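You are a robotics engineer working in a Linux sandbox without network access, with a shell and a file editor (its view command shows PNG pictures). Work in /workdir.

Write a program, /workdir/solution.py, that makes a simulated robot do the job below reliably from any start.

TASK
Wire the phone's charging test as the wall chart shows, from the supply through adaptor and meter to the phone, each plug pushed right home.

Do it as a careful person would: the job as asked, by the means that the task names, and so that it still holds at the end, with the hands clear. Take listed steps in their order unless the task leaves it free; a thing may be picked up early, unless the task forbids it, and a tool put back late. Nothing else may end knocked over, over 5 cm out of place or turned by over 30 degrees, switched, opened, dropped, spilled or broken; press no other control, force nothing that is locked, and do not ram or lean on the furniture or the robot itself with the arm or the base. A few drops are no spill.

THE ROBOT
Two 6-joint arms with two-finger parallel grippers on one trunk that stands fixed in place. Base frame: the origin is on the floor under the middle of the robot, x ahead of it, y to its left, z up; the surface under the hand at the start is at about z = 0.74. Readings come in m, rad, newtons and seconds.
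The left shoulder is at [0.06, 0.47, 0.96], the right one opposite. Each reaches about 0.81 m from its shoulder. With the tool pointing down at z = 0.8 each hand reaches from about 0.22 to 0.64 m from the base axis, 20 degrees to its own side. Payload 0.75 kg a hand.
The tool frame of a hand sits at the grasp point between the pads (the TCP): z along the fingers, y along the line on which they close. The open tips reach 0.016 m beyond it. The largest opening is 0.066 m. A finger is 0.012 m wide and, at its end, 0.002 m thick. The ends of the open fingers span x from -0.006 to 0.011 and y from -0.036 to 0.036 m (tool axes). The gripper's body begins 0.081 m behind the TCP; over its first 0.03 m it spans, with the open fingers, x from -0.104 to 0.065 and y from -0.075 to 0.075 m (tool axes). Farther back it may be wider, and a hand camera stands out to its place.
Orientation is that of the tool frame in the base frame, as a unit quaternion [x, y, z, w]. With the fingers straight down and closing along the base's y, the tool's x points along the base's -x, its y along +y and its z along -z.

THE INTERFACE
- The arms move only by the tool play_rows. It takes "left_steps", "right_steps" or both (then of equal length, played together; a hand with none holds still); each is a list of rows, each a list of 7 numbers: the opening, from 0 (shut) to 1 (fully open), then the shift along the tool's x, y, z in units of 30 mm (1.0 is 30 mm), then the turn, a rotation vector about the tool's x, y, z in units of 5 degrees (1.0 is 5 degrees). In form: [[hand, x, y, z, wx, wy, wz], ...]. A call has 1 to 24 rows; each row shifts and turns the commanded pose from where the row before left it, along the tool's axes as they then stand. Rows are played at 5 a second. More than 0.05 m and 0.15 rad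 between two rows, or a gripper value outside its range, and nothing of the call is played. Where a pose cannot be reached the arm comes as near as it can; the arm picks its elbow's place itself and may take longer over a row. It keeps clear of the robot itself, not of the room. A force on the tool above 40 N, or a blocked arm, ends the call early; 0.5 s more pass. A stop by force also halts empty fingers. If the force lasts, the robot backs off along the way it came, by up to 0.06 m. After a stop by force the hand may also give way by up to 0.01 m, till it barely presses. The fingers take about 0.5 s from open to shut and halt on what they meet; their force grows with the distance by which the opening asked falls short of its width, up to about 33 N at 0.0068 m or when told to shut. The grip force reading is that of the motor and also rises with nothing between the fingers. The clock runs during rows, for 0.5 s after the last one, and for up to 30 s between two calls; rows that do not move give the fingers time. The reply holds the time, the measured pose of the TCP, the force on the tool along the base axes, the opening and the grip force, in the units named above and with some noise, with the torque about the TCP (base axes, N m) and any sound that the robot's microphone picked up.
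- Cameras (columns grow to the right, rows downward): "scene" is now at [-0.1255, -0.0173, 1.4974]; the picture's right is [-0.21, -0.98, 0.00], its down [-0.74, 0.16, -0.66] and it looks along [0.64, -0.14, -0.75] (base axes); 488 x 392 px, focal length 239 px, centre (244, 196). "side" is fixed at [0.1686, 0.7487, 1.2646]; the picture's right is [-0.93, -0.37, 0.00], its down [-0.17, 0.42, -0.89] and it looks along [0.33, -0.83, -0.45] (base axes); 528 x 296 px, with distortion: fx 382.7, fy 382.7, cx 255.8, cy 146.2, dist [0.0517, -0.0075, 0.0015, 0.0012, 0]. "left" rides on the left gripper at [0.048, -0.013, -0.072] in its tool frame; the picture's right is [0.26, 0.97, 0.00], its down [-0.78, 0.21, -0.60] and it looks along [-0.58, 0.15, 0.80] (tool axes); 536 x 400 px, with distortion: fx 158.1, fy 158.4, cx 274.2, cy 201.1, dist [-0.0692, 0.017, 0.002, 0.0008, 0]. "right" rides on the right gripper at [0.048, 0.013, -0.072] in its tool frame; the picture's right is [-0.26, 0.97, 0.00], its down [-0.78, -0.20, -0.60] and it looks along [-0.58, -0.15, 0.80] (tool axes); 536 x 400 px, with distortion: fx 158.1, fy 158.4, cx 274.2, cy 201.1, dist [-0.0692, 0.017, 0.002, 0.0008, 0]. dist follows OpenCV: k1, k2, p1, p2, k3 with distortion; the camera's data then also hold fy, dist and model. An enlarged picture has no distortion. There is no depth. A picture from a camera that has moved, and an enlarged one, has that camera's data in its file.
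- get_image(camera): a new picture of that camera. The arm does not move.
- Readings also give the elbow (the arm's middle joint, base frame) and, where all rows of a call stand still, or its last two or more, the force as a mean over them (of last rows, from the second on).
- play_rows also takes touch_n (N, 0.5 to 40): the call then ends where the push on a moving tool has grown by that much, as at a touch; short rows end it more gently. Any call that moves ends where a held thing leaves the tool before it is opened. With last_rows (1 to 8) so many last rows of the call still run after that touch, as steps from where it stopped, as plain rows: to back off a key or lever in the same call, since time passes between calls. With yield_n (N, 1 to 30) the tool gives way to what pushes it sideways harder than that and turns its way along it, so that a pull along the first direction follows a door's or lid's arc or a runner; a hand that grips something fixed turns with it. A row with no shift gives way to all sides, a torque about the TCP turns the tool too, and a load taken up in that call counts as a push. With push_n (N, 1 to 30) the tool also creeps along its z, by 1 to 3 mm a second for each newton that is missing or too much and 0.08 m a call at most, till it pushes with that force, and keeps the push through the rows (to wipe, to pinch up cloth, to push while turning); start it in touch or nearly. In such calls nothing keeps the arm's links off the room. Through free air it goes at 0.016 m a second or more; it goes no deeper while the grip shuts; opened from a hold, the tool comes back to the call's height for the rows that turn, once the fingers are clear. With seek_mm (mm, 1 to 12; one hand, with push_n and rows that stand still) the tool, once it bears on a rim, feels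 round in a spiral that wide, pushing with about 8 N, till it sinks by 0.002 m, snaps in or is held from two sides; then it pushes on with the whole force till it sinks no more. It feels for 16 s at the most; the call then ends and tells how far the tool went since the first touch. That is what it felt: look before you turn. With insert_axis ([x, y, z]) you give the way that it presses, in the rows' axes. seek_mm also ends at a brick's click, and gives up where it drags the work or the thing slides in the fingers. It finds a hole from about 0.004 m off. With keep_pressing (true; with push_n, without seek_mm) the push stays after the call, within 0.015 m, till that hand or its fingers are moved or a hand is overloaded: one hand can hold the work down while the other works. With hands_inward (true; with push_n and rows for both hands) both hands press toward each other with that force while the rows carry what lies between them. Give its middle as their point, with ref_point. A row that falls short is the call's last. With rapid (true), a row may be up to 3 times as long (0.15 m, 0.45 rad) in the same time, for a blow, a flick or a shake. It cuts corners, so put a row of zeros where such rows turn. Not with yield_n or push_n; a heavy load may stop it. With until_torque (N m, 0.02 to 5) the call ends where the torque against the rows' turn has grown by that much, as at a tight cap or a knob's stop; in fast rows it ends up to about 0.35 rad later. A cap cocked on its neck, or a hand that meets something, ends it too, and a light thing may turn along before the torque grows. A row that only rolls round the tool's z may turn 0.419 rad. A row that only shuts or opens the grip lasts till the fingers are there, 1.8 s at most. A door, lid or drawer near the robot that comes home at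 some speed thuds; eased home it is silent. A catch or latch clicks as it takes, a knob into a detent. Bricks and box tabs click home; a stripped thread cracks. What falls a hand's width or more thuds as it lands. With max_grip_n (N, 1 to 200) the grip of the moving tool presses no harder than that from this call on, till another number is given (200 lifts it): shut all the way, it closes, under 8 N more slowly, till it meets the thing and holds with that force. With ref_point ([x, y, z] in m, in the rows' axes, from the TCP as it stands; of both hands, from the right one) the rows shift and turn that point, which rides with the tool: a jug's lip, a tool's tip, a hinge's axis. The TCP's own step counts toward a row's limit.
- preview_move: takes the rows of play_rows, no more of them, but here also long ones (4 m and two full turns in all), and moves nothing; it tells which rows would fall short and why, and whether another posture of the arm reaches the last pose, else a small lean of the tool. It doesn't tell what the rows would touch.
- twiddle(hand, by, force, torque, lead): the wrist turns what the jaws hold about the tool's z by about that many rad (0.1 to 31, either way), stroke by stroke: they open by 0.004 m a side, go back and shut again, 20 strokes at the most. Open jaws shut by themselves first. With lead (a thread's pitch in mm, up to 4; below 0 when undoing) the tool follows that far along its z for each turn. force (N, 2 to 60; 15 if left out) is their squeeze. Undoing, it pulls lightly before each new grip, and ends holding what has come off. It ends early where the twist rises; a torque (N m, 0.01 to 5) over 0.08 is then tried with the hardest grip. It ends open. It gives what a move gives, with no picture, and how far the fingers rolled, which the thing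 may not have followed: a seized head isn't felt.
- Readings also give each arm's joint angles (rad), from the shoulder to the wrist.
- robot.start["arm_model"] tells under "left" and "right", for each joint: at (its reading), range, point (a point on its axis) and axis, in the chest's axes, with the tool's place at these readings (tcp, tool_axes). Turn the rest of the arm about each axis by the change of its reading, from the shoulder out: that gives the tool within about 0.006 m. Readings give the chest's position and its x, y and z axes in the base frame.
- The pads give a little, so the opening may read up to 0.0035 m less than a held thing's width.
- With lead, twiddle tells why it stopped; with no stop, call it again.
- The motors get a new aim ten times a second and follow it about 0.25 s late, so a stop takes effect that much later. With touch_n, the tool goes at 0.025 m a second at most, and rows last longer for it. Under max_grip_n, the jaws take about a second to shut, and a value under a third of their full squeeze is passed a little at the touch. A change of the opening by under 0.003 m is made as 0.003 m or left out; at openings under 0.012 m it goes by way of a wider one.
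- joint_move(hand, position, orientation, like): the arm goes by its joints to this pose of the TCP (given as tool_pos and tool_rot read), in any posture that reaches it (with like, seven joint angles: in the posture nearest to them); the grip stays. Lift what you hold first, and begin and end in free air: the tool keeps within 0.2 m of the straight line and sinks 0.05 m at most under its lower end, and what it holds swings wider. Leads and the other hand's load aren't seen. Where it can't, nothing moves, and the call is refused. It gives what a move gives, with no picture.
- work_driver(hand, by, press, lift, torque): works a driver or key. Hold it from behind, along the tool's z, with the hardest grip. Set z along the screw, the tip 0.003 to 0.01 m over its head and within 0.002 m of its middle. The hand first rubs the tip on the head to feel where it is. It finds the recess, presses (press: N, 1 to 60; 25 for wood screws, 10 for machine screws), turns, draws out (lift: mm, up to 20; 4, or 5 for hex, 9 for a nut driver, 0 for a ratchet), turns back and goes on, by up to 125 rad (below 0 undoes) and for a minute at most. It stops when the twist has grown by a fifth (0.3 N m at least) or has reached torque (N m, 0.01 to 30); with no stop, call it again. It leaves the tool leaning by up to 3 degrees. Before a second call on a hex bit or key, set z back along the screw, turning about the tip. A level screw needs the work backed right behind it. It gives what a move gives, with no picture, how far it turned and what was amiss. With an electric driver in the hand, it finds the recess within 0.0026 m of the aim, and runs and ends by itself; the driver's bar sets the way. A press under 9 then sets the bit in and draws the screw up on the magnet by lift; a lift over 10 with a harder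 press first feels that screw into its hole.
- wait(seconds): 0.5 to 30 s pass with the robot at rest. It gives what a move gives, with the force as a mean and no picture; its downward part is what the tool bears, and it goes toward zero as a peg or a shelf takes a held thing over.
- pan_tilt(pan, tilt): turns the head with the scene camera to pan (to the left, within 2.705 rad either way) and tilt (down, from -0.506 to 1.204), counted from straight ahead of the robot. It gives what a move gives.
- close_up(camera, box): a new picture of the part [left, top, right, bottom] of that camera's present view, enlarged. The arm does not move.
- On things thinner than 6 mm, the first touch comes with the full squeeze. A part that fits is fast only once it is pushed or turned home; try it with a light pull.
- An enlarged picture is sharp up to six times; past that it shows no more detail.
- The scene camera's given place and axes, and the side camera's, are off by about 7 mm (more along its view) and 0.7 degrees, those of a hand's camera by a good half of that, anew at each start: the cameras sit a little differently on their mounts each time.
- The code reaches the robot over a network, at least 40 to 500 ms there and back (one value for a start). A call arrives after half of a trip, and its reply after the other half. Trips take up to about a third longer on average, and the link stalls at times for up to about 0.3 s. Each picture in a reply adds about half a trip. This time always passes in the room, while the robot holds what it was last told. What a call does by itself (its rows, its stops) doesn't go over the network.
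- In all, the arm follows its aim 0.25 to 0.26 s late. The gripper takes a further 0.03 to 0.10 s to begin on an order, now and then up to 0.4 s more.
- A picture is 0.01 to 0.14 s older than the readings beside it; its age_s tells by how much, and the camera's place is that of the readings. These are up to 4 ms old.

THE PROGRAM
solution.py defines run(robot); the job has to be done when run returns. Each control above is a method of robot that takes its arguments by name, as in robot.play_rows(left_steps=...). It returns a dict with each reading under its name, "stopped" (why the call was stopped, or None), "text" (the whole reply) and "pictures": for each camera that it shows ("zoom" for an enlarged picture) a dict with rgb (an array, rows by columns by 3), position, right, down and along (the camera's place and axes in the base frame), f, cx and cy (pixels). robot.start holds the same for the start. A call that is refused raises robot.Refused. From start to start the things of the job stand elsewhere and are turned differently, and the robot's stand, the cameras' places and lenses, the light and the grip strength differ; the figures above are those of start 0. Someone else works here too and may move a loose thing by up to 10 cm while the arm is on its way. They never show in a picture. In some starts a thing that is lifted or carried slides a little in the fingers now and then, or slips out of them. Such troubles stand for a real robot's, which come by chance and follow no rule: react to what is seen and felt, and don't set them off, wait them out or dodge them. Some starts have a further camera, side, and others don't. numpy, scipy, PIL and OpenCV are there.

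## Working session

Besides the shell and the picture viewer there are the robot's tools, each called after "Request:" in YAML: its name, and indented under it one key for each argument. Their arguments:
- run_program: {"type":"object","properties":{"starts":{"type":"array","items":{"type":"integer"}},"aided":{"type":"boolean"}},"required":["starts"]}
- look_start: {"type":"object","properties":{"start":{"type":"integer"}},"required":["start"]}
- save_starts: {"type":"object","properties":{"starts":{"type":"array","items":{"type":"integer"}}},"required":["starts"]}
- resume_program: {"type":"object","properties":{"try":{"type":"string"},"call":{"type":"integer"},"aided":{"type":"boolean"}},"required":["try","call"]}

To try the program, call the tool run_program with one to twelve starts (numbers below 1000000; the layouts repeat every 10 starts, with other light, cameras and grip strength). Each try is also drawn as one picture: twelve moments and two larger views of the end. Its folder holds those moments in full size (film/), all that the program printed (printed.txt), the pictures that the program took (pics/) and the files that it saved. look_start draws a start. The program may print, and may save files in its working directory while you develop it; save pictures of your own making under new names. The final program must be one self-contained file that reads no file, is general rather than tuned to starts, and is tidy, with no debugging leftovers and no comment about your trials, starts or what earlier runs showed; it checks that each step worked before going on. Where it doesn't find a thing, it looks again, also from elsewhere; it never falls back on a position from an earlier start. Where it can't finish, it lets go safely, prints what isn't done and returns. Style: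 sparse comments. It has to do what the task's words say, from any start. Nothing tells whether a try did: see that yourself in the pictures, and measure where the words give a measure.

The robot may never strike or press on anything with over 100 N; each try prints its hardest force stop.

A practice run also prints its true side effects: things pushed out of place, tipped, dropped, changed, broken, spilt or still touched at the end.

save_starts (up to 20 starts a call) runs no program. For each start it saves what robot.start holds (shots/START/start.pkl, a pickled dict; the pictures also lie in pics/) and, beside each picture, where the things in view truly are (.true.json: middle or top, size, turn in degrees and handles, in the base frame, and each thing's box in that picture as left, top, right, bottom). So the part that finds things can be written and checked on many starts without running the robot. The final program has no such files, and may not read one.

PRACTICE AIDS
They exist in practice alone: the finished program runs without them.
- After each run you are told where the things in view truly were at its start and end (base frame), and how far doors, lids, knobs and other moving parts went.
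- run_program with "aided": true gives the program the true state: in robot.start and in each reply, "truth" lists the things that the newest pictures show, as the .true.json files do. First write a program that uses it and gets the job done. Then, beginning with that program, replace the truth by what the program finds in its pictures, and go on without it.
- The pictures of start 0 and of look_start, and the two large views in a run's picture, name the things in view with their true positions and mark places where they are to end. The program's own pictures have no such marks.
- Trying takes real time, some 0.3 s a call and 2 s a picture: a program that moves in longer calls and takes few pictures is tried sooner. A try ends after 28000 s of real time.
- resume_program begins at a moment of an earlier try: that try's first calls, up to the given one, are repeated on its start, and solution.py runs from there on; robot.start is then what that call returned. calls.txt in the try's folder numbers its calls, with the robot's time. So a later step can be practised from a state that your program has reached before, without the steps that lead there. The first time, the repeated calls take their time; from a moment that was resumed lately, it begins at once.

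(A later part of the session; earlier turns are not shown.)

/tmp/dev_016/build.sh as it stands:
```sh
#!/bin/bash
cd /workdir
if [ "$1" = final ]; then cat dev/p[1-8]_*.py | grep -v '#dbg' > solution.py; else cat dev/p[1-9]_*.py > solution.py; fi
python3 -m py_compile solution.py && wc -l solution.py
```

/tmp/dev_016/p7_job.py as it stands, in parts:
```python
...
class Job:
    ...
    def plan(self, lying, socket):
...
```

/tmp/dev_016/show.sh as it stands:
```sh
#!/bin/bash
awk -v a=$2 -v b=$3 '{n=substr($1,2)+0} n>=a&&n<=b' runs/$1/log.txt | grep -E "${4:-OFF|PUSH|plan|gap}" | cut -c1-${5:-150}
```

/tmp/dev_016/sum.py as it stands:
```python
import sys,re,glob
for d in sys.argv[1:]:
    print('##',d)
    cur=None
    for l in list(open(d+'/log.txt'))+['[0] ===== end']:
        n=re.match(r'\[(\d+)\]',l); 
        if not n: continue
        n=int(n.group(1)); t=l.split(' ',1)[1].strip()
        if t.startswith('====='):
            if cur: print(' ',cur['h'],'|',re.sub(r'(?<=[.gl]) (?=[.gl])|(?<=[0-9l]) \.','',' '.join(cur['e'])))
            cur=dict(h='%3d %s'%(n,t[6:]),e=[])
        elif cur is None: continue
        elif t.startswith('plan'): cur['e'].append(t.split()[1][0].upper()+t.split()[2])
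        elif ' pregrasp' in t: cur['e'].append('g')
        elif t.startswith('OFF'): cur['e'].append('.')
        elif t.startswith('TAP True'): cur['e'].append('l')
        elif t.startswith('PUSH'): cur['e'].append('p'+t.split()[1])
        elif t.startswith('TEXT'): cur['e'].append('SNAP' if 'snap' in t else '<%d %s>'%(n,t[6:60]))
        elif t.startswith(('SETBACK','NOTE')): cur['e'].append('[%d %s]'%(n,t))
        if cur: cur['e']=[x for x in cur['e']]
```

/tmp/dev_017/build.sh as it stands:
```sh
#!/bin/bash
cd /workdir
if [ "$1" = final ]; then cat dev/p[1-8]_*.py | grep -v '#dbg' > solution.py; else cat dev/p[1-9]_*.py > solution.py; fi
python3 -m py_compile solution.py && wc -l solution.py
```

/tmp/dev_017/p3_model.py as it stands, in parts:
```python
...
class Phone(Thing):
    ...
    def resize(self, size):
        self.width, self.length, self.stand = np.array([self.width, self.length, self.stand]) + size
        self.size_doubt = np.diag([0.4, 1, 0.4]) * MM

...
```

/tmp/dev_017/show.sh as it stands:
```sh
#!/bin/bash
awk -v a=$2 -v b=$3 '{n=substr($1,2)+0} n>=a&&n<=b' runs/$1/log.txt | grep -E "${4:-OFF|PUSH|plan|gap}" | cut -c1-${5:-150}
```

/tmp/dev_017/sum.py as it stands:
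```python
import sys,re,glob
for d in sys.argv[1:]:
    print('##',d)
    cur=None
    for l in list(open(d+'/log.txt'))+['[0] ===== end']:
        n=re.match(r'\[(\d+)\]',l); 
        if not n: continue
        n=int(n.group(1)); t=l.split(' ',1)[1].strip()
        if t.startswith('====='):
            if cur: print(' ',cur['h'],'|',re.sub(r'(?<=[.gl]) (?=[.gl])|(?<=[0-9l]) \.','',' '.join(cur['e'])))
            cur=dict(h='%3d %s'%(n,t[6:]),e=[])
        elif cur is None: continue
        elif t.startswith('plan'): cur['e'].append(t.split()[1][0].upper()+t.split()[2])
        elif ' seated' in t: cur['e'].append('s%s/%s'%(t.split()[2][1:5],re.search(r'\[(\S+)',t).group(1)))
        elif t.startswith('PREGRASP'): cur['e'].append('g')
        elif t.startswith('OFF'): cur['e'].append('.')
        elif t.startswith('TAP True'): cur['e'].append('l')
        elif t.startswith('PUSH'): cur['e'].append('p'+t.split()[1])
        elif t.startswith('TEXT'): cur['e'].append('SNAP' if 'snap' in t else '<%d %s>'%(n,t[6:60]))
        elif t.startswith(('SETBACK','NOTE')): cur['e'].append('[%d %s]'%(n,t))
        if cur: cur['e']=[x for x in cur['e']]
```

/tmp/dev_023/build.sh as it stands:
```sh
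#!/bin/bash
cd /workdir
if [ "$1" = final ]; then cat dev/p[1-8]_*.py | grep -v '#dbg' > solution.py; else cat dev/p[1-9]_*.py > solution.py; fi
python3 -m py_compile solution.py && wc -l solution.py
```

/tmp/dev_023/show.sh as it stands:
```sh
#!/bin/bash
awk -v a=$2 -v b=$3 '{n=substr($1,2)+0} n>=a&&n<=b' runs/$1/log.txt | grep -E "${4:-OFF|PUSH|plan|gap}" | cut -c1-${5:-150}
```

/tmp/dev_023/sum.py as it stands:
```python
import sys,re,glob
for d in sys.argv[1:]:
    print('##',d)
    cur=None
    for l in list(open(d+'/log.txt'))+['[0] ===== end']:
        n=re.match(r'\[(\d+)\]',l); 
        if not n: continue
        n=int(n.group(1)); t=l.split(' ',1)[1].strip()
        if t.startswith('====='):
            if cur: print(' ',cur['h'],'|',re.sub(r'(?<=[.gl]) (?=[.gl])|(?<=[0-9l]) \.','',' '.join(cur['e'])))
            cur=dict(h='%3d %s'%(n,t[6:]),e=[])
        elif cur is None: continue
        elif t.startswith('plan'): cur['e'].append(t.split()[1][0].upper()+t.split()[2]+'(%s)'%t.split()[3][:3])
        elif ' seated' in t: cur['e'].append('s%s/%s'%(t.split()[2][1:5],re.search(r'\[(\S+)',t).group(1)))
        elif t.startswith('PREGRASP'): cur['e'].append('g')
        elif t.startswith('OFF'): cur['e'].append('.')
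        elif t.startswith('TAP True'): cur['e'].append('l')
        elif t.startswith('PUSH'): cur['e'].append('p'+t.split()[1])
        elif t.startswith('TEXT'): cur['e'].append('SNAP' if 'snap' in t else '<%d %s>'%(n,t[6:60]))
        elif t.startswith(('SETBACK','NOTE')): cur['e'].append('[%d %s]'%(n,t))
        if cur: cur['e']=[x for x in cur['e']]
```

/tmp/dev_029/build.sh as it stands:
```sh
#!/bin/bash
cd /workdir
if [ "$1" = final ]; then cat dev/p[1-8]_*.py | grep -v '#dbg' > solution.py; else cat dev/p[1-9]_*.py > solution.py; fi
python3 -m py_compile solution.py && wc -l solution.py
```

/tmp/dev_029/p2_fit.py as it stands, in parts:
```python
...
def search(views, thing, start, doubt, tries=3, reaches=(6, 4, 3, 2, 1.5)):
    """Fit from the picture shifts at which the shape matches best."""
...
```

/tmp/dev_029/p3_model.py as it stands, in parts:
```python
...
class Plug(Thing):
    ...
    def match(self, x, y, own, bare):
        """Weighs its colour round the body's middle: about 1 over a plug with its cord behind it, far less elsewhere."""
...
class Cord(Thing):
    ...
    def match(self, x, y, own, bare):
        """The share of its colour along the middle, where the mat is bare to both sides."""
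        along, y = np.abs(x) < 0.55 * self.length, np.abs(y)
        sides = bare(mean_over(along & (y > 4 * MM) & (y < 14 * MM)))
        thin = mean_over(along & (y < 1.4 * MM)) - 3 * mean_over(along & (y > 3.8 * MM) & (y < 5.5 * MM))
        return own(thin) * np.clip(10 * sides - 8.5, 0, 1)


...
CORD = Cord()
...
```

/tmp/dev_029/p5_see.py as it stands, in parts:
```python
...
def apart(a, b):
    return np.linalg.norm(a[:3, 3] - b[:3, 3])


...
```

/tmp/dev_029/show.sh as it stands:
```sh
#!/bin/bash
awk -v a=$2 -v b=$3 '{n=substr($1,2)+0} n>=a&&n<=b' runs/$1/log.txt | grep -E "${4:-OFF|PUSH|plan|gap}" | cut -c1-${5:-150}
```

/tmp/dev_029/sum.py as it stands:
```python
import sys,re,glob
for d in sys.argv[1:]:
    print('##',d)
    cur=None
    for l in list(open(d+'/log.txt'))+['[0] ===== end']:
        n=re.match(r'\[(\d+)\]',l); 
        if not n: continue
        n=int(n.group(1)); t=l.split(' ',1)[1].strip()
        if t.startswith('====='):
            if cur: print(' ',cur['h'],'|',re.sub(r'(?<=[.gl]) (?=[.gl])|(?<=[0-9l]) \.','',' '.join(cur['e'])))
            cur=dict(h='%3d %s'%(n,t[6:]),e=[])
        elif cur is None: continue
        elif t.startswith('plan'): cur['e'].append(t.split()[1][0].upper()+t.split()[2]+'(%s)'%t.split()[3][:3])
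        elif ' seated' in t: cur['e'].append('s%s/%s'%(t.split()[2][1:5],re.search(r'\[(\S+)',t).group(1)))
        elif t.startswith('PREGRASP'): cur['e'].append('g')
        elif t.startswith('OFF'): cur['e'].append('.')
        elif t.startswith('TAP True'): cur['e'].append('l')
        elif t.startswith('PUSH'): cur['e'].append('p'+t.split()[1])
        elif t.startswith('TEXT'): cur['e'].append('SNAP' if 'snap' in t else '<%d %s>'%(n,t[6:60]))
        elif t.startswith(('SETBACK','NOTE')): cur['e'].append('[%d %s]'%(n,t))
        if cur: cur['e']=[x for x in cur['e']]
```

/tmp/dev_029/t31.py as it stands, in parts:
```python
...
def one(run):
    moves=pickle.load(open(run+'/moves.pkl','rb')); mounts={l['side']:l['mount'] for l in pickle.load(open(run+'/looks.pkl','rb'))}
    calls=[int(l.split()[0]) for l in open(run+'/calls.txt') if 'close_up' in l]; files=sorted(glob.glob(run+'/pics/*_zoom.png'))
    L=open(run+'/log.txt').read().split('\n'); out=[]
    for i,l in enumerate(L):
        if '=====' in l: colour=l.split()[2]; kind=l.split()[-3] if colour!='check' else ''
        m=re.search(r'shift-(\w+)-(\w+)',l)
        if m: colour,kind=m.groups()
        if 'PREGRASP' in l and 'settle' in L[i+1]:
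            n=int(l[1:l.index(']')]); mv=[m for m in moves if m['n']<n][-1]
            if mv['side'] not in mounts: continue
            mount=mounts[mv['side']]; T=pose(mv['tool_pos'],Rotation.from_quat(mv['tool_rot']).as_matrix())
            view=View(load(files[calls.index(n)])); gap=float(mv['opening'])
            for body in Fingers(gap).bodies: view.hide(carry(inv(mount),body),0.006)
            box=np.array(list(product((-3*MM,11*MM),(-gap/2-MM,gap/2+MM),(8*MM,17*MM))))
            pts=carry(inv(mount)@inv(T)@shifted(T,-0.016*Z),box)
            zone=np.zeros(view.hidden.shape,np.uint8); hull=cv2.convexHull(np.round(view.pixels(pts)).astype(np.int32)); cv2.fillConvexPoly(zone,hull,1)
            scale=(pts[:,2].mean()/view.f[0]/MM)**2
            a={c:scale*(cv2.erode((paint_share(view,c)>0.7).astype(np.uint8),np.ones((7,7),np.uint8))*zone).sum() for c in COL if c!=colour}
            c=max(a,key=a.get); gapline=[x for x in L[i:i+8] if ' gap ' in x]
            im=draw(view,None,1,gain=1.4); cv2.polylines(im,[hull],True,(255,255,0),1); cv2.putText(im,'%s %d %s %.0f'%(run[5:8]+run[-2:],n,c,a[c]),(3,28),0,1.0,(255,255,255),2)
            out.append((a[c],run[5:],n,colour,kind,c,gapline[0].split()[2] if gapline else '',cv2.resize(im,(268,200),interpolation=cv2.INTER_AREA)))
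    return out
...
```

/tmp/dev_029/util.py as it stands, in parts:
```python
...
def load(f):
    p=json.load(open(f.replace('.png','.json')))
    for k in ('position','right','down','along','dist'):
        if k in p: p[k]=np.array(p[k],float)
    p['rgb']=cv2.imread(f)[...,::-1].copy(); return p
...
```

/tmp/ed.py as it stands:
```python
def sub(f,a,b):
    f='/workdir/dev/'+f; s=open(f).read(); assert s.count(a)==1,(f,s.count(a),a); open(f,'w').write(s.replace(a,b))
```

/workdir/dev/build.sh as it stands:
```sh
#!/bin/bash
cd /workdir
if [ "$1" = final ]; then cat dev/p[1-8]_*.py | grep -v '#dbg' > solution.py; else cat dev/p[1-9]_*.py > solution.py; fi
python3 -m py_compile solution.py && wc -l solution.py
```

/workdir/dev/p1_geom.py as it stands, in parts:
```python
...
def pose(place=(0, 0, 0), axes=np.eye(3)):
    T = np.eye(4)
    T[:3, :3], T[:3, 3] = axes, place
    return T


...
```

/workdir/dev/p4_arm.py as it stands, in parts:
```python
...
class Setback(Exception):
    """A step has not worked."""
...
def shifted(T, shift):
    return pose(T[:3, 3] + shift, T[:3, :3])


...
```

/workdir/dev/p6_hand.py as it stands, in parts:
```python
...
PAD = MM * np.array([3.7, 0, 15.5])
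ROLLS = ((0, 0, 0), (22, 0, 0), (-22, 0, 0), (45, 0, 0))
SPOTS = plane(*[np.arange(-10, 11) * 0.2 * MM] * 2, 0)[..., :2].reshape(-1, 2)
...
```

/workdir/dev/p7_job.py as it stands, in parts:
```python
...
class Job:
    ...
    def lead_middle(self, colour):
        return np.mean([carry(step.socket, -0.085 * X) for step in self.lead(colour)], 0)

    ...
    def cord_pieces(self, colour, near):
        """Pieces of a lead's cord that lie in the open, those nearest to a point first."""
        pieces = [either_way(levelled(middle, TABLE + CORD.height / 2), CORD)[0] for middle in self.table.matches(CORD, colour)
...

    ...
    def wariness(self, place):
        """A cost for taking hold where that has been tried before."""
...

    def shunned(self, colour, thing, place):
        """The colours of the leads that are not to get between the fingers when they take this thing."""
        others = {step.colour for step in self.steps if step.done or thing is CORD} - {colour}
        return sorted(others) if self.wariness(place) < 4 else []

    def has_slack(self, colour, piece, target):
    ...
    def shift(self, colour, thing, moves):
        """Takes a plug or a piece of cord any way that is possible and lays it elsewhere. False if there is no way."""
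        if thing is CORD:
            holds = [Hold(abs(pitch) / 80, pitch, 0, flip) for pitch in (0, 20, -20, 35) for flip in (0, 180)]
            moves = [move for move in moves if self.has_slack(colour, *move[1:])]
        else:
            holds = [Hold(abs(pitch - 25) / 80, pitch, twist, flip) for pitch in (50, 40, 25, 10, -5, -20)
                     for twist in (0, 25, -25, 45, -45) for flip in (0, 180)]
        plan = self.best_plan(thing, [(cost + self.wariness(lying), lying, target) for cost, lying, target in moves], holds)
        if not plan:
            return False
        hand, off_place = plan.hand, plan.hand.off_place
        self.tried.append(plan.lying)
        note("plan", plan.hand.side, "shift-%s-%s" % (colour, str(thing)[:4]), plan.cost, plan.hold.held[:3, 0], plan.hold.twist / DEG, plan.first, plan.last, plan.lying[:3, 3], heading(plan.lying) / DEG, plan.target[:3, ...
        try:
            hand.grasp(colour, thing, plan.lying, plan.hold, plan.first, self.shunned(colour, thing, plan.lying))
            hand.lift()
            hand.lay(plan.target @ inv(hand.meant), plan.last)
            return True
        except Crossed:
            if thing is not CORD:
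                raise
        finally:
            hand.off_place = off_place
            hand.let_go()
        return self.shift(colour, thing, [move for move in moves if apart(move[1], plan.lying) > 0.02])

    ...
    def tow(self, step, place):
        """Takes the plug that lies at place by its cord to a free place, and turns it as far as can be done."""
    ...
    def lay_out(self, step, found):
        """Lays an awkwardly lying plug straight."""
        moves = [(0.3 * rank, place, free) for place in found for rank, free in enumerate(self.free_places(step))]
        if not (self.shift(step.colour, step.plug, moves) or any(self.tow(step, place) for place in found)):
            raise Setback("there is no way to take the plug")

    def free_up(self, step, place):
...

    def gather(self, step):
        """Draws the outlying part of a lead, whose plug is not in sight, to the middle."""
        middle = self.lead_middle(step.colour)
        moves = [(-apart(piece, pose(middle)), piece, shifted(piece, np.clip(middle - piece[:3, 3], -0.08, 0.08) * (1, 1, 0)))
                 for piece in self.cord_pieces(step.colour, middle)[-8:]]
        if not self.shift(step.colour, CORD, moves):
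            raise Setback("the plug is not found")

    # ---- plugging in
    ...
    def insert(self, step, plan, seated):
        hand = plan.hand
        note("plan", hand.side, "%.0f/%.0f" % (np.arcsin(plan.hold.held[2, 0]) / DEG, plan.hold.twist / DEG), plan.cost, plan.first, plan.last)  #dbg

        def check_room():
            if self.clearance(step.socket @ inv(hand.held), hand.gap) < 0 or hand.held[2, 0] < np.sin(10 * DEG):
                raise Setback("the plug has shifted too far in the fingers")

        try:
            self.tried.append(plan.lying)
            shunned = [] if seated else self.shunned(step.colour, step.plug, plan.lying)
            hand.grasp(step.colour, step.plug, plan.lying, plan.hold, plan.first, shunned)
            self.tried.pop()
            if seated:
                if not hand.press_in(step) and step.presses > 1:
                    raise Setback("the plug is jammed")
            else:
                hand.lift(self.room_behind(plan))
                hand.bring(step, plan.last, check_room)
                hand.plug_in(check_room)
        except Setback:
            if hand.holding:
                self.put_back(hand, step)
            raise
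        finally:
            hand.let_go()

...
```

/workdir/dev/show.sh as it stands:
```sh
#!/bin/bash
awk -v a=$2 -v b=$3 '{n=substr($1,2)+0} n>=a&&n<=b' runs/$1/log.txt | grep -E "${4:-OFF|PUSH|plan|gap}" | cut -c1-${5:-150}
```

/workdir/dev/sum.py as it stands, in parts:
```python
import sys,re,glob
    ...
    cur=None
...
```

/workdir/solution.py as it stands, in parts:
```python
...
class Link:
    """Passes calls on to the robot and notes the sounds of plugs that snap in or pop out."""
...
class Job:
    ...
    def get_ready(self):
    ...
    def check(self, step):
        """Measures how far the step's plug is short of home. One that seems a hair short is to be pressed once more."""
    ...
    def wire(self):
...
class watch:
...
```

View /tmp/m.png

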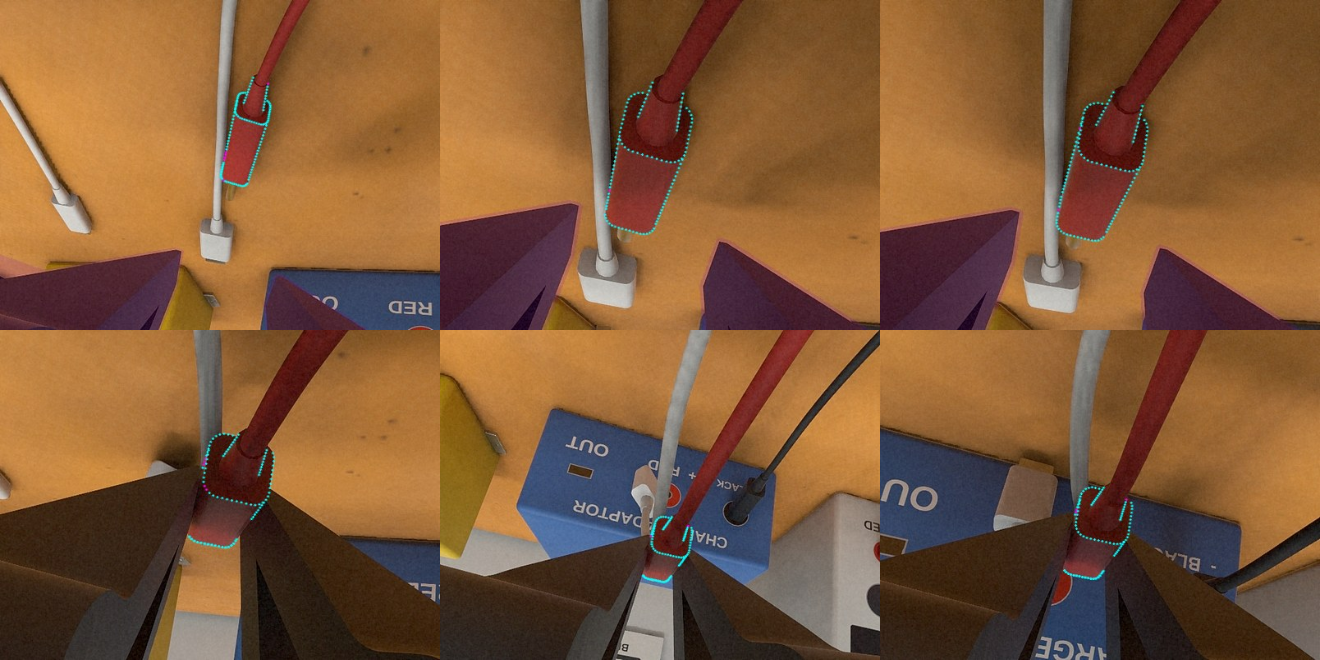

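```bash
cd /workdir; sed -i 's/np.ones((7,7)/np.ones((5,5)/' dev/t31.py; timeout 560 python3 dev/t31.py 'runs/029*' 'runs/031_start4[5-9]' 'runs/031_start5[01]' 'runs/028*' 2>&1 | cut -c1-1800
```

```text
171 [np.int64(23), np.int64(22), np.int64(18), np.int64(14), np.int64(8)]
235 031_start51 206 red test white 9.9 | 233 029_start37 151 red test white 9.7 | 42 029_start33 207 white wide red 1.2 | 39 029_start43 187 white wide red 16.3 | 36 029_start40 149 red test white 9.9 | 28 029_start42 150 red test white 9.9 | 25 028_start24 69 black test red 9.8 | 23 029_start34 65 black test red 10.1 | 18 028_start32 147 red test white 9.8 | 17 029_start44 65 black test red 9.7 | 17 029_start35 64 black test red 9.9 | 14 028_start30 151 red test white 9.7 | 12 029_start33 429 red test white 9.9 | 11 029_start43 409 red test white 9.8 | 7 029_start33 305 white narrow black 11.5 | 6 029_start43 253 white narrow black 11.5 | 6 029_start33 224 white wide red 0 | 6 029_start33 241 white cord red 2.5 | 5 029_start41 212 red test white 10.1 | 4 029_start35 187 white wide black 16 | 4 029_start43 213 white wide black 15.8 | 3 029_start38 219 white narrow black 11.4 | 3 029_start33 105 black test white 9.7 | 1 029_start35 273 green wide white 16 | 0 028_start26 230 white narrow black 11.5 | 0 031_start49 25 black test white 9.9 | 0 029_start37 107 red test white 9.9 | 0 028_start24 27 black test red 9.9 | 0 028_start24 107 red test black 9.9 | 0 028_start24 149 red test black 9.9 | 
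```

View /tmp/m.png

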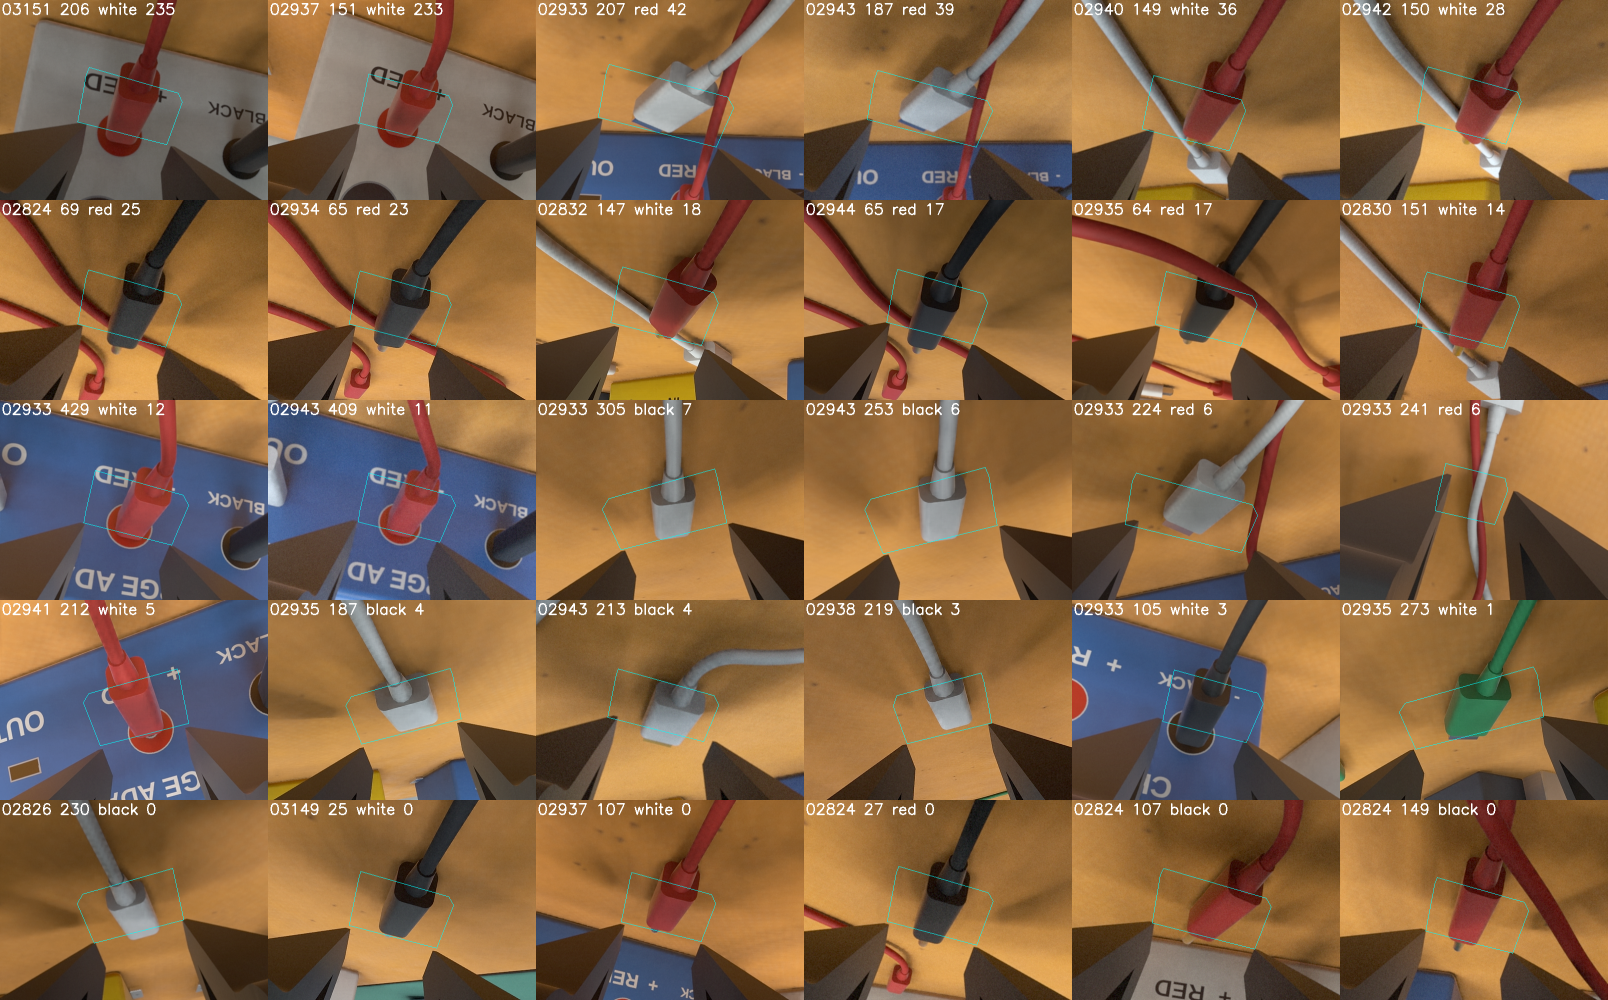

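```bash
cd /workdir; python3 - <<'E'
exec(open('/tmp/ed.py').read())
sub('p7_job.py','''    def shunned(self, colour, thing, place):
        """The colours of the leads that are not to get between the fingers when they take this thing."""
        others = {step.colour for step in self.steps if step.done or thing is CORD} - {colour}
        return sorted(others) if self.wariness(place) < 4 else []
''','''    def shunned(self, colour, place):
        """The colours of the leads that are not to get between the fingers, unless all else has failed at this place."""
        return sorted({step.colour for step in self.steps} - {colour}) if self.wariness(place) < 4 else []
''')
sub('p7_job.py','self.shunned(colour, thing, plan.lying)','self.shunned(colour, plan.lying)')
sub('p7_job.py','self.shunned(step.colour, step.plug, plan.lying)','self.shunned(step.colour, plan.lying)')
sub('p7_job.py','''        if not (self.shift(step.colour, step.plug, moves) or any(self.tow(step, place) for place in found)):
            raise Setback("there is no way to take the plug")
''','''        if not (self.shift(step.colour, step.plug, moves) or any(self.tow(step, place) for place in found)):
            self.gather(step, found[0])
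''')
sub('p7_job.py','''    def gather(self, step):
        """Draws the outlying part of a lead, whose plug is not in sight, to the middle."""
        middle = self.lead_middle(step.colour)
        moves = [(-apart(piece, pose(middle)), piece, shifted(piece, np.clip(middle - piece[:3, 3], -0.08, 0.08) * (1, 1, 0)))
                 for piece in self.cord_pieces(step.colour, middle)[-8:]]
        if not self.shift(step.colour, CORD, moves):
            raise Setback("the plug is not found")
''','''    def gather(self, step, place=None):
        """Draws a cord into the open: the part by its plug or, where that is not in sight, the outlying part."""
        middle = self.lead_middle(step.colour) - 0.055 * X
        pieces = self.cord_pieces(step.colour, middle)[::-1] if place is None else self.cord_pieces(step.colour, place[:3, 3])
        moves = [(0.15 * rank, piece, shifted(piece, np.clip(middle - piece[:3, 3], -0.08, 0.08) * (1, 1, 0)))
                 for rank, piece in enumerate(pieces[:12])]
        if not self.shift(step.colour, CORD, moves):
            raise Setback("the plug is not found" if place is None else "there is no way to take the plug")
''')
E
dev/build.sh; cat /tmp/x4.py; ls shots; sed -n '174,180p' runs/031_start50/calls.txt | cut -c1-100
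```

```text
1799 solution.py


def run(robot):
    import pickle
    now = robot.start
    robot = watch(robot)
    robot.start = pickle.load(open('/workdir/shots/26/start.pkl', 'rb'))
    link = Link(robot)
    hand = Hand(link, "left")
    hand.take(now)
    hand.opening = hand.gap
    def show(name):
        print(name, hand.pose[:3, 3], hand.pose[:3, 2], hand.q, hand.force, link.popped)
        r = robot.close_up(camera="side", box=[70, 100, 290, 250]); a = r["pictures"]["zoom"]["rgb"][..., ::-1]
        cv2.imwrite("v_%s.png" % name, a)
    show("0")
    x, y, z = hand.pose[:3, 3]
    try:
        def via(pitch, *places):
            goal = pose(places[-1], tool_axes(pitch * DEG))
            q = min(hand.postures(goal), key=lambda q: np.abs(q - hand.q).max())
            hand.follow(hand.sweep(q, *places[:-1]), 0.012)
        R = hand.pose[:3, :3]
        hand.go(pose((x - 0.03, y, 0.785), R), pace=0.01); show("1")
        hand.go(pose((x - 0.08, y, 0.785), R), pace=0.01); show("2")
        hand.go(pose((x - 0.11, y, 0.79), R), pace=0.01); show("3")
        hand.go(pose((x - 0.11, y, 0.95), R), pace=0.015); show("4")
    except Setback as e:
        print(e); show("5")
0
1
10
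11
12
13
14
15
16
17
18
19
2
23
26
3
33
4
43
5
6
7
8
9
174 274.7 s play_rows
175 277.1 s play_rows
176 277.2 s close_up
177 277.7 s close_up
178 277.9 s close_up
179 282.4 s close_up
180 283.0 s close_up
```

Request:
save_starts:
  starts: [50]

```text
shots/50: start.pkl, pics/000_scene.true.json, pics/000_right.true.json, pics/000_left.true.json, pics/000_side.true.json
```

```bash
cd /workdir; cat > dev/resume.sh <<'E'
#!/bin/bash
# debug build that goes on with the whole job from a resumed moment of start $1
cd /workdir; dev/build.sh; cat >> solution.py <<EOF


def run(robot):
    robot = watch(robot)
    robot.start = _pk.load(open('/workdir/shots/$1/start.pkl', 'rb'))
    job = Job(Link(robot))
    job.get_ready()
    for step in job.steps:
        job.check(step)
    job.wire()
    print([str(step) for step in job.steps if not step.done])
EOF
E
chmod +x dev/resume.sh; dev/resume.sh 50
```

```text
1799 solution.py
```

Request:
resume_program:
  try: "031_start50"
  call: 176

```text
start 50: the program ran to its end; ended at 1402 s after 582 calls; force stops 0; side effects: none; picture: runs/033_start50/film.png
truly, at the start (base frame, m): black lead middle [0.261, 0.118, 0.744]; black test plug middle [0.349, 0.214, 0.745], turned -56.0 degrees; black test plug middle [0.375, 0.131, 0.745], turned -60.0 degrees; red lead middle [0.298, 0.027, 0.744]; red test plug middle [0.423, 0.025, 0.745], turned -107.0 degrees; red test plug middle [0.391, -0.05, 0.745], turned -112.0 degrees; white lead middle [0.33, -0.081, 0.742]; white wide plug middle [0.448, -0.077, 0.744], turned -108.0 degrees; white narrow plug middle [0.423, -0.153, 0.744], turned -108.0 degrees; green lead middle [0.263, -0.268, 0.742]; green wide plug middle [0.367, -0.212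, 0.744], turned -82.0 degrees; green narrow plug middle [0.378, -0.292, 0.744], turned -82.0 degrees; purple lens cloth middle [0.493, 0.44, 0.754], its own corners [[0.519, 0.474, 0.741], [0.48, 0.554, 0.741], [0.355, 0.45, 0.757], [0.472, 0.389, 0.741]], 44% lying open
truly, at the end (base frame, m): black lead middle [0.361, 0.162, 0.762]; black test plug middle [0.469, 0.243, 0.782], turned -90.0 degrees; black test plug middle [0.469, 0.08, 0.782], turned -90.0 degrees; red lead middle [0.362, 0.114, 0.758]; red test plug middle [0.469, 0.193, 0.782], turned -90.0 degrees; red test plug middle [0.469, 0.033, 0.782], turned -90.0 degrees; white lead middle [0.34, -0.133, 0.754]; white wide plug middle [0.374, -0.099, 0.751], turned -118.0 degrees; white narrow plug middle [0.467, -0.138, 0.782], turned -90.0 degrees; green lead middle [0.361, -0.264, 0.761]; green wide plug middle [0.468, -0.197, 0.782], turned -90.0 degrees; green narrow plug middle [0.467, -0.332, 0.782], turned -90.0 degrees; pink polishing cloth middle [0.289, 0.506, 0.758], its own corners [[0.293, 0.426, 0.741], [0.229, 0.52, 0.741], [0.258, 0.617, 0.752], [0.335, 0.453, 0.741]], 38% lying open; purple lens cloth middle [0.493, 0.44, 0.754], its own corners [[0.519, 0.474, 0.741], [0.48, 0.554, 0.741], [0.355, 0.45, 0.757], [0.472, 0.389, 0.741]], 44% lying open
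white wide plug into adaptor OUT: the fingers have not closed on the wide plug
white wide plug into adaptor OUT: the fingers have not closed on the wide plug
white wide plug into adaptor OUT: the wide plug is not where it was
white wide plug into adaptor OUT: the wide plug is not where it was
white wide plug into adaptor OUT: the wide plug is not where it was
white wide plug into adaptor OUT: the fingers have not closed on the cord
white wide plug into adaptor OUT: out of the right hand's reach
white wide plug into adaptor OUT: the wide plug is not where it was
white wide plug into adaptor OUT: out of the right hand's reach
white wide plug into adaptor OUT: the fingers have not closed on the cord
white wide plug into adaptor OUT: the wide plug is not where it was
white wide plug into adaptor OUT: the wide plug is not where it was
white wide plug into adaptor OUT: the wide plug is not where it was
white wide plug into adaptor OUT: the wide plug is not where it was
white wide plug into adaptor OUT: the plug is not held by its sides
['white wide plug into adaptor OUT']
```

```bash
cd /workdir; python3 dev/sum.py runs/033_start50 | cut -c1-230; cat > dev/tops.py <<'E'
import cv2,numpy as np,glob,sys
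run=sys.argv[1]; a,b=(int(x) for x in sys.argv[2:4]); cols=int(sys.argv[4]) if len(sys.argv)>4 else 4
f=[x for x in sorted(glob.glob('runs/%s/t0*.jpg'%run)) if a<=int(x[-8:-4])<=b][:24]
ims=[cv2.imread(x) for x in f]; ims=[cv2.resize(i,(400,236)) for i in ims]
while len(ims)%cols: ims.append(ims[0]*0)
cv2.imwrite('/tmp/m.png',np.vstack([np.hstack(ims[i:i+cols]) for i in range(0,len(ims),cols)]))
E
python3 dev/tops.py 033_start50 0 999
```

```text
## runs/033_start50
   27 white wide adaptor OUT | Rshift-white-cord(1.2) gg Lshift-white-cord(1.2) g s0.36/-2.42
   70 white wide adaptor OUT | R25/0(0.9) gggg [92 SETBACK the fingers have not closed on the wide plug] s0.37/-2.59
   93 white wide adaptor OUT | R45/0(0.7) g [109 SETBACK the fingers have not closed on the wide plug] s0.35/-2.45
  110 white wide adaptor OUT | R40/0(0.5) [120 SETBACK the wide plug is not where it was] s0.35/-2.56
  121 white wide adaptor OUT | R35/0(2.5) [131 SETBACK the wide plug is not where it was] s0.37/-2.44
  132 white wide adaptor OUT | Rshift-white-cord(0.6) g s0.32/-2.59
  157 white wide adaptor OUT | R40/0(0.5) [174 SETBACK the wide plug is not where it was] s0.37/-2.59
  175 white wide adaptor OUT | Rshift-white-cord(0.3) g [198 SETBACK the fingers have not closed on the cord] s0.35/-2.60
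  199 white wide adaptor OUT | R45/0(2.5) [216 SETBACK out of the right hand's reach] s0.36/-2.61
  217 white wide adaptor OUT | R40/0(2.5) [234 SETBACK the wide plug is not where it was] s0.36/-2.45
  235 white narrow meter IN | R40/0(0.2) g....l. p8 p11 p14 p17 SNAP . p13 s0.82/0.086
  275 green wide meter OUT | R40/0(0.2) gg....l. p8 p11 SNAP . p13 s0.87/-0.112
  313 green narrow phone IN | R40/0(0.2) gg....l. p8 p11 SNAP . p13 s0.82/0.90
  350 check | s0.88/0.302 s0.93/0.338 s0.88/0.504 s0.95/-0.206 s0.83/-0.090 s0.87/0.023 s0.82/0.92
  357 white wide adaptor OUT | R35/15(7.0) [366 SETBACK out of the right hand's reach] s0.36/-2.64
  367 white wide adaptor OUT | Rshift-white-cord(0.8) g [387 SETBACK the fingers have not closed on the cord] s0.34/-2.41
  388 white wide adaptor OUT | R45/0(9.0) [401 SETBACK the wide plug is not where it was] s0.37/-2.44
  402 white wide adaptor OUT | R35/0(11) [416 SETBACK the wide plug is not where it was] s0.35/-2.61
  417 white wide adaptor OUT | Rshift-white-cord(1.0) gg <440 heard: pop)> s0.35/-2.48
  449 check | s0.87/0.484 s0.93/0.327 s0.87/0.529 s0.95/-0.173 s0.46/-0.665 s0.88/-0.051 s0.82/1.04
  456 white wide adaptor OUT | R40/15(2.9) [473 SETBACK the wide plug is not where it was] s0.33/-2.45
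  474 white wide adaptor OUT | R35/0(2.6) [491 SETBACK the wide plug is not where it was] s0.35/-2.47
  492 white wide adaptor OUT | R45/0(0.7) gggg [529 SETBACK the plug is not held by its sides] s0.34/-2.46
  530 white narrow meter IN | R35/0(0.1) gg....l. p8l. p8 p11 p14 SNAP . p13 s0.82/-0.076
  575 check | s0.88/0.614 s0.93/0.154 s0.88/0.344 s0.95/-0.202 s0.82/-0.063 s0.87/-0.122 s0.82/1.02
```

View /tmp/m.png

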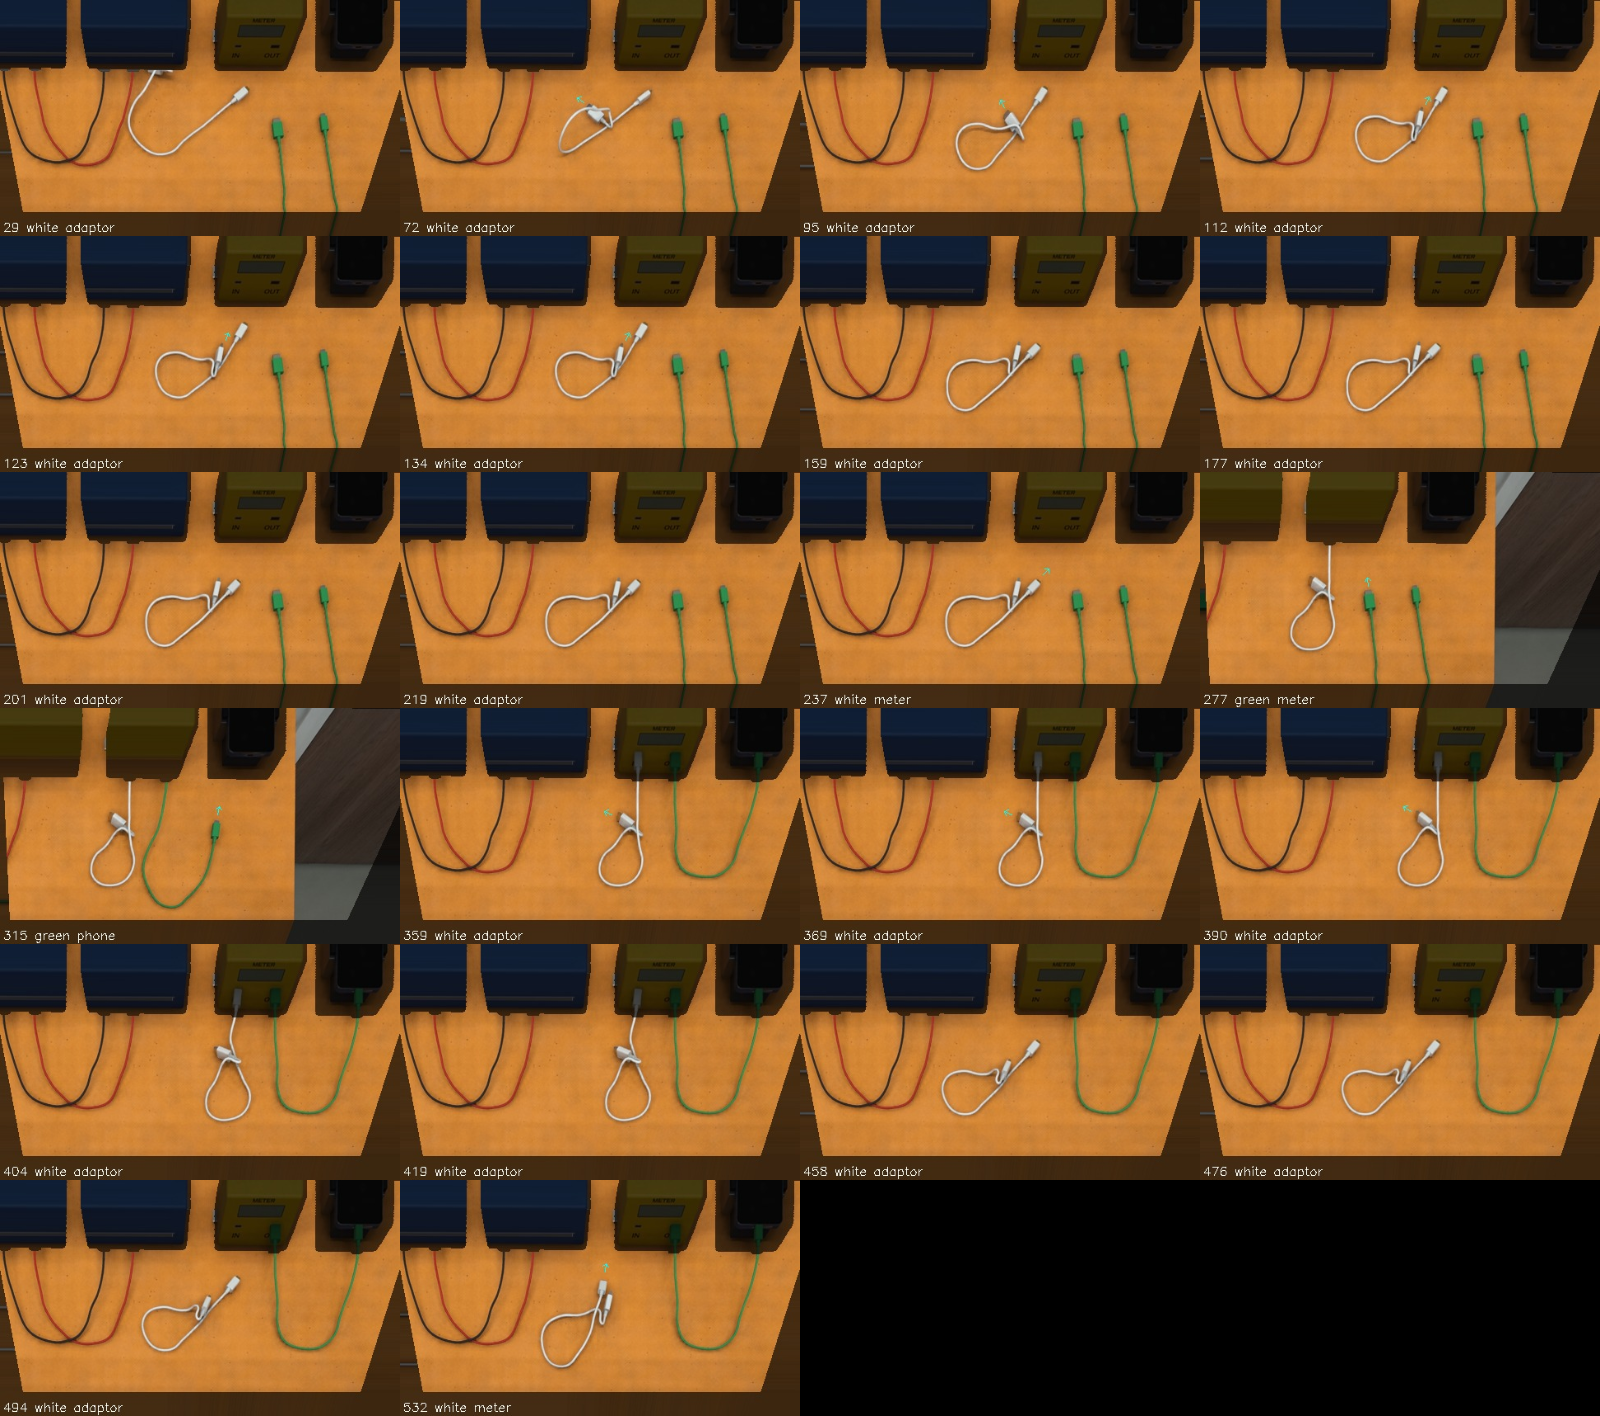

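```bash
cd /workdir; cat > dev/sk.py <<'E'
import cv2,numpy as np,glob,re,sys
run=sys.argv[1]; a,b=(int(x) for x in sys.argv[2:4]); pat=sys.argv[4]; cols=int(sys.argv[5]) if len(sys.argv)>5 else 5; most=int(sys.argv[6]) if len(sys.argv)>6 else 20
L=[l for l in open('runs/%s/log.txt'%run) if re.match(r'\[(\d+)\] #',l) and a<=int(l[1:l.index(']')])<=b and re.search(pat,l)][:most]
ims=[]
for l in L:
    im=cv2.resize(cv2.imread(glob.glob('runs/%s/s%03d_*.jpg'%(run,int(l.split()[1][1:])))[0]),(1500//cols,1120//cols),interpolation=cv2.INTER_AREA)
    cv2.putText(im,' '.join(l.split()[i] for i in (0,2,3)),(3,16),0,0.55,(255,255,255),2); ims.append(im)
while len(ims)%cols: ims.append(ims[0]*0)
cv2.imwrite('/tmp/m.png',np.vstack([np.hstack(ims[i:i+cols]) for i in range(0,len(ims),cols)]))
E
python3 dev/sk.py 033_start50 70 235 'sight' 5 20; dev/show.sh 033_start50 70 131 'sight|gap|PREG|settle|spot' 120
```

```text
[72] #29 spot (0.642 134) (1.05 0.997 0.627) 0.71 [0.428 -0.173 0.742] -58.4
[72] #30 spot (0.789 129) (1.05 0.997 0.627) 0.789 [0.404 -0.074 0.745] 48.8
[76] #31 sight (0.716 133) [-10.6 12.8 -1.0] [-8.8 -0.1 2.2] []
[79] #32 sight (0.789 132) [-3.5 -10.1 2.9] [-11.6 1.6 -10.0] []
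[79] PREGRASP [9.0 3.1 13.6] [11.6 -1.5 10.1]
[81] #33 sight (0.771 133) [-6.2 -4.4 1.9] [-19.4 -0.3 1.0] []
[81] PREGRASP [8.2 -0.3 12.6] [4.8 0.0 -0.9]
[83] #34 sight (0.806 133) [-0.76 -3.40 -0.39] [-6.5 -0.9 1.9] []
[83] PREGRASP [3.3 2.1 16.2] [-0.08 0.72 -1.50]
[85] #35 sight (0.754 126) [-5.5 -4.0 -0.1] [-7.6 -1.3 2.6] []
[85] PREGRASP [6.8 -1.0 14.4] [0.04 1.22 -2.74]
[86] settle 2.88 [-0.2 6.7 9.5]
[88] gap 0 [2.5 4.9 -1.5]
[95] #37 spot (0.736 132) (1.13 1.01) 0.936 [0.434 -0.165 0.742] -36.8
[95] #38 spot (0.789 134) (1.13 1.01) 0.789 [0.393 -0.104 0.743] 29.8
[99] #39 sight (0.825 130) [-14.5 16.0 4.2] [-45.9 -4.0 6.2] []
[102] #40 sight (0.812 133) [0.78 1.01 0.82] [-22.8 3.0 -3.8] []
[102] PREGRASP [-1.6 -1.1 14.1] [0.0 -2.2 4.0]
[103] settle 3.25 [-8.2 -12.9 13.7]
[105] gap 1 [-0.50 -1.40 2.80]
[112] #42 spot (0.721 132) (1.13 0.892 0.888) 0.944 [0.438 -0.162 0.743] -25.3
[112] #43 spot (0.524 130) (1.13 0.892 0.888) 0.639 [0.364 -0.111 0.745] 144
[112] #44 spot (0.716 134) (1.13 0.892 0.888) 0.716 [0.397 -0.128 0.742] -19.4
[116] #45 sight (0.548 124) [-22.2 20.5 18.6] [8.0 -4.5 -10.5] []
[123] #47 spot (0.719 134) (1.12 0.894 0.887) 0.945 [0.435 -0.167 0.742] -34.4
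[123] #48 spot (0.509 129) (1.12 0.894 0.887) 0.63 [0.354 -0.111 0.744] 156
[123] #49 spot (0.731 134) (1.12 0.894 0.887) 0.731 [0.398 -0.128 0.742] -19.2
[127] #50 sight (0.546 126) [-19.9 18.6 17.4] [4.8 9.6 -10.0] []
```

View /tmp/m.png

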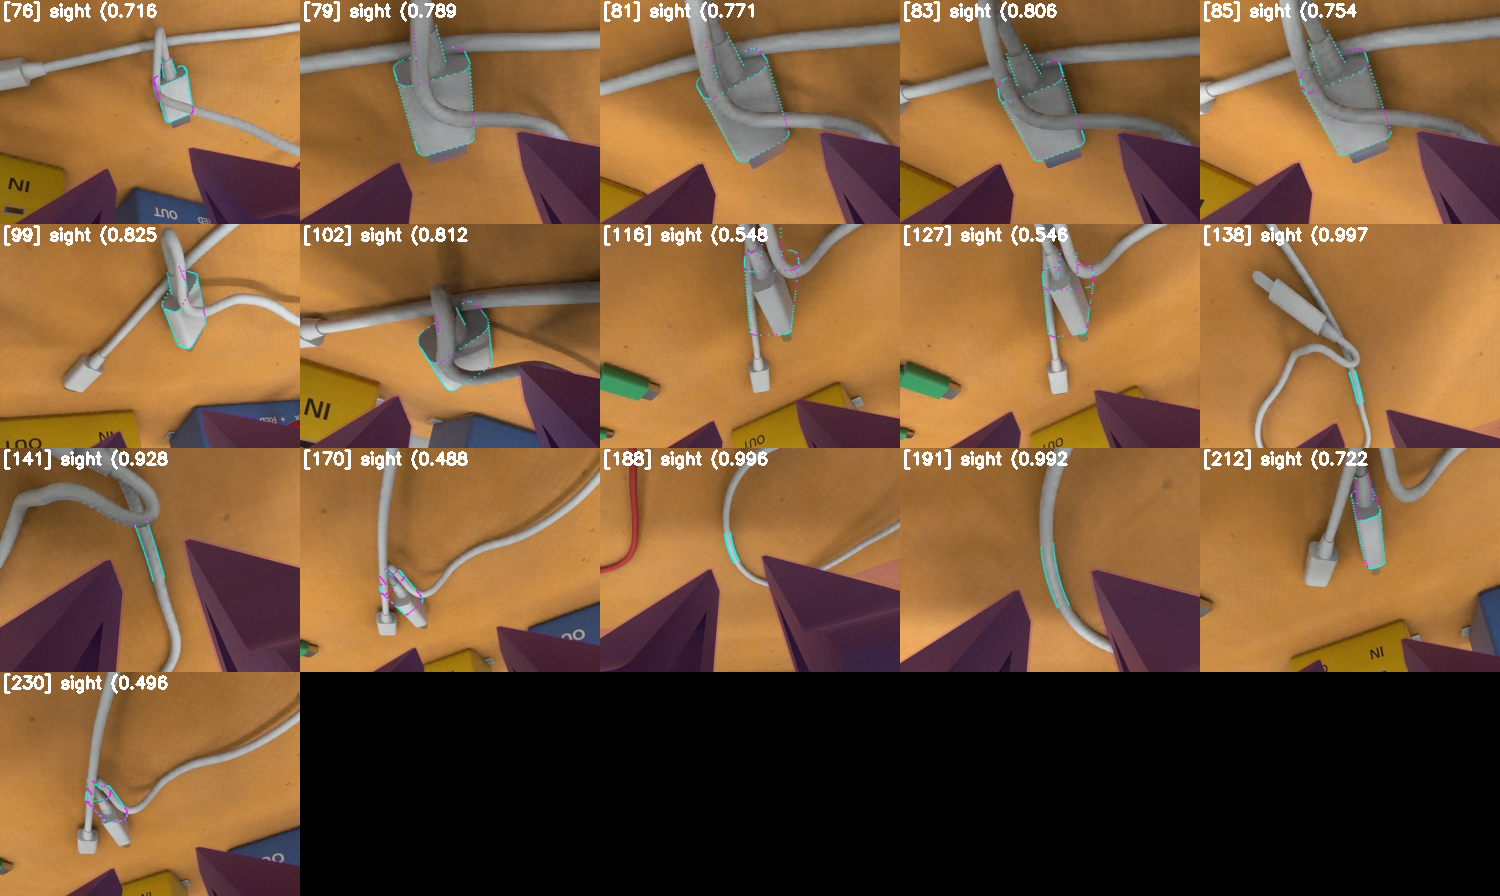

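```bash
cd /workdir; python3 - <<'E'
exec(open('/tmp/ed.py').read())
sub('p6_hand.py','ROLLS = ((0, 0, 0), (22, 0, 0), (-22, 0, 0), (45, 0, 0))','ROLLS = [(roll, 0, 0) for roll in (0, 22, -22, 45, 90)]')
E
dev/build.sh
```

```text
1799 solution.py
```

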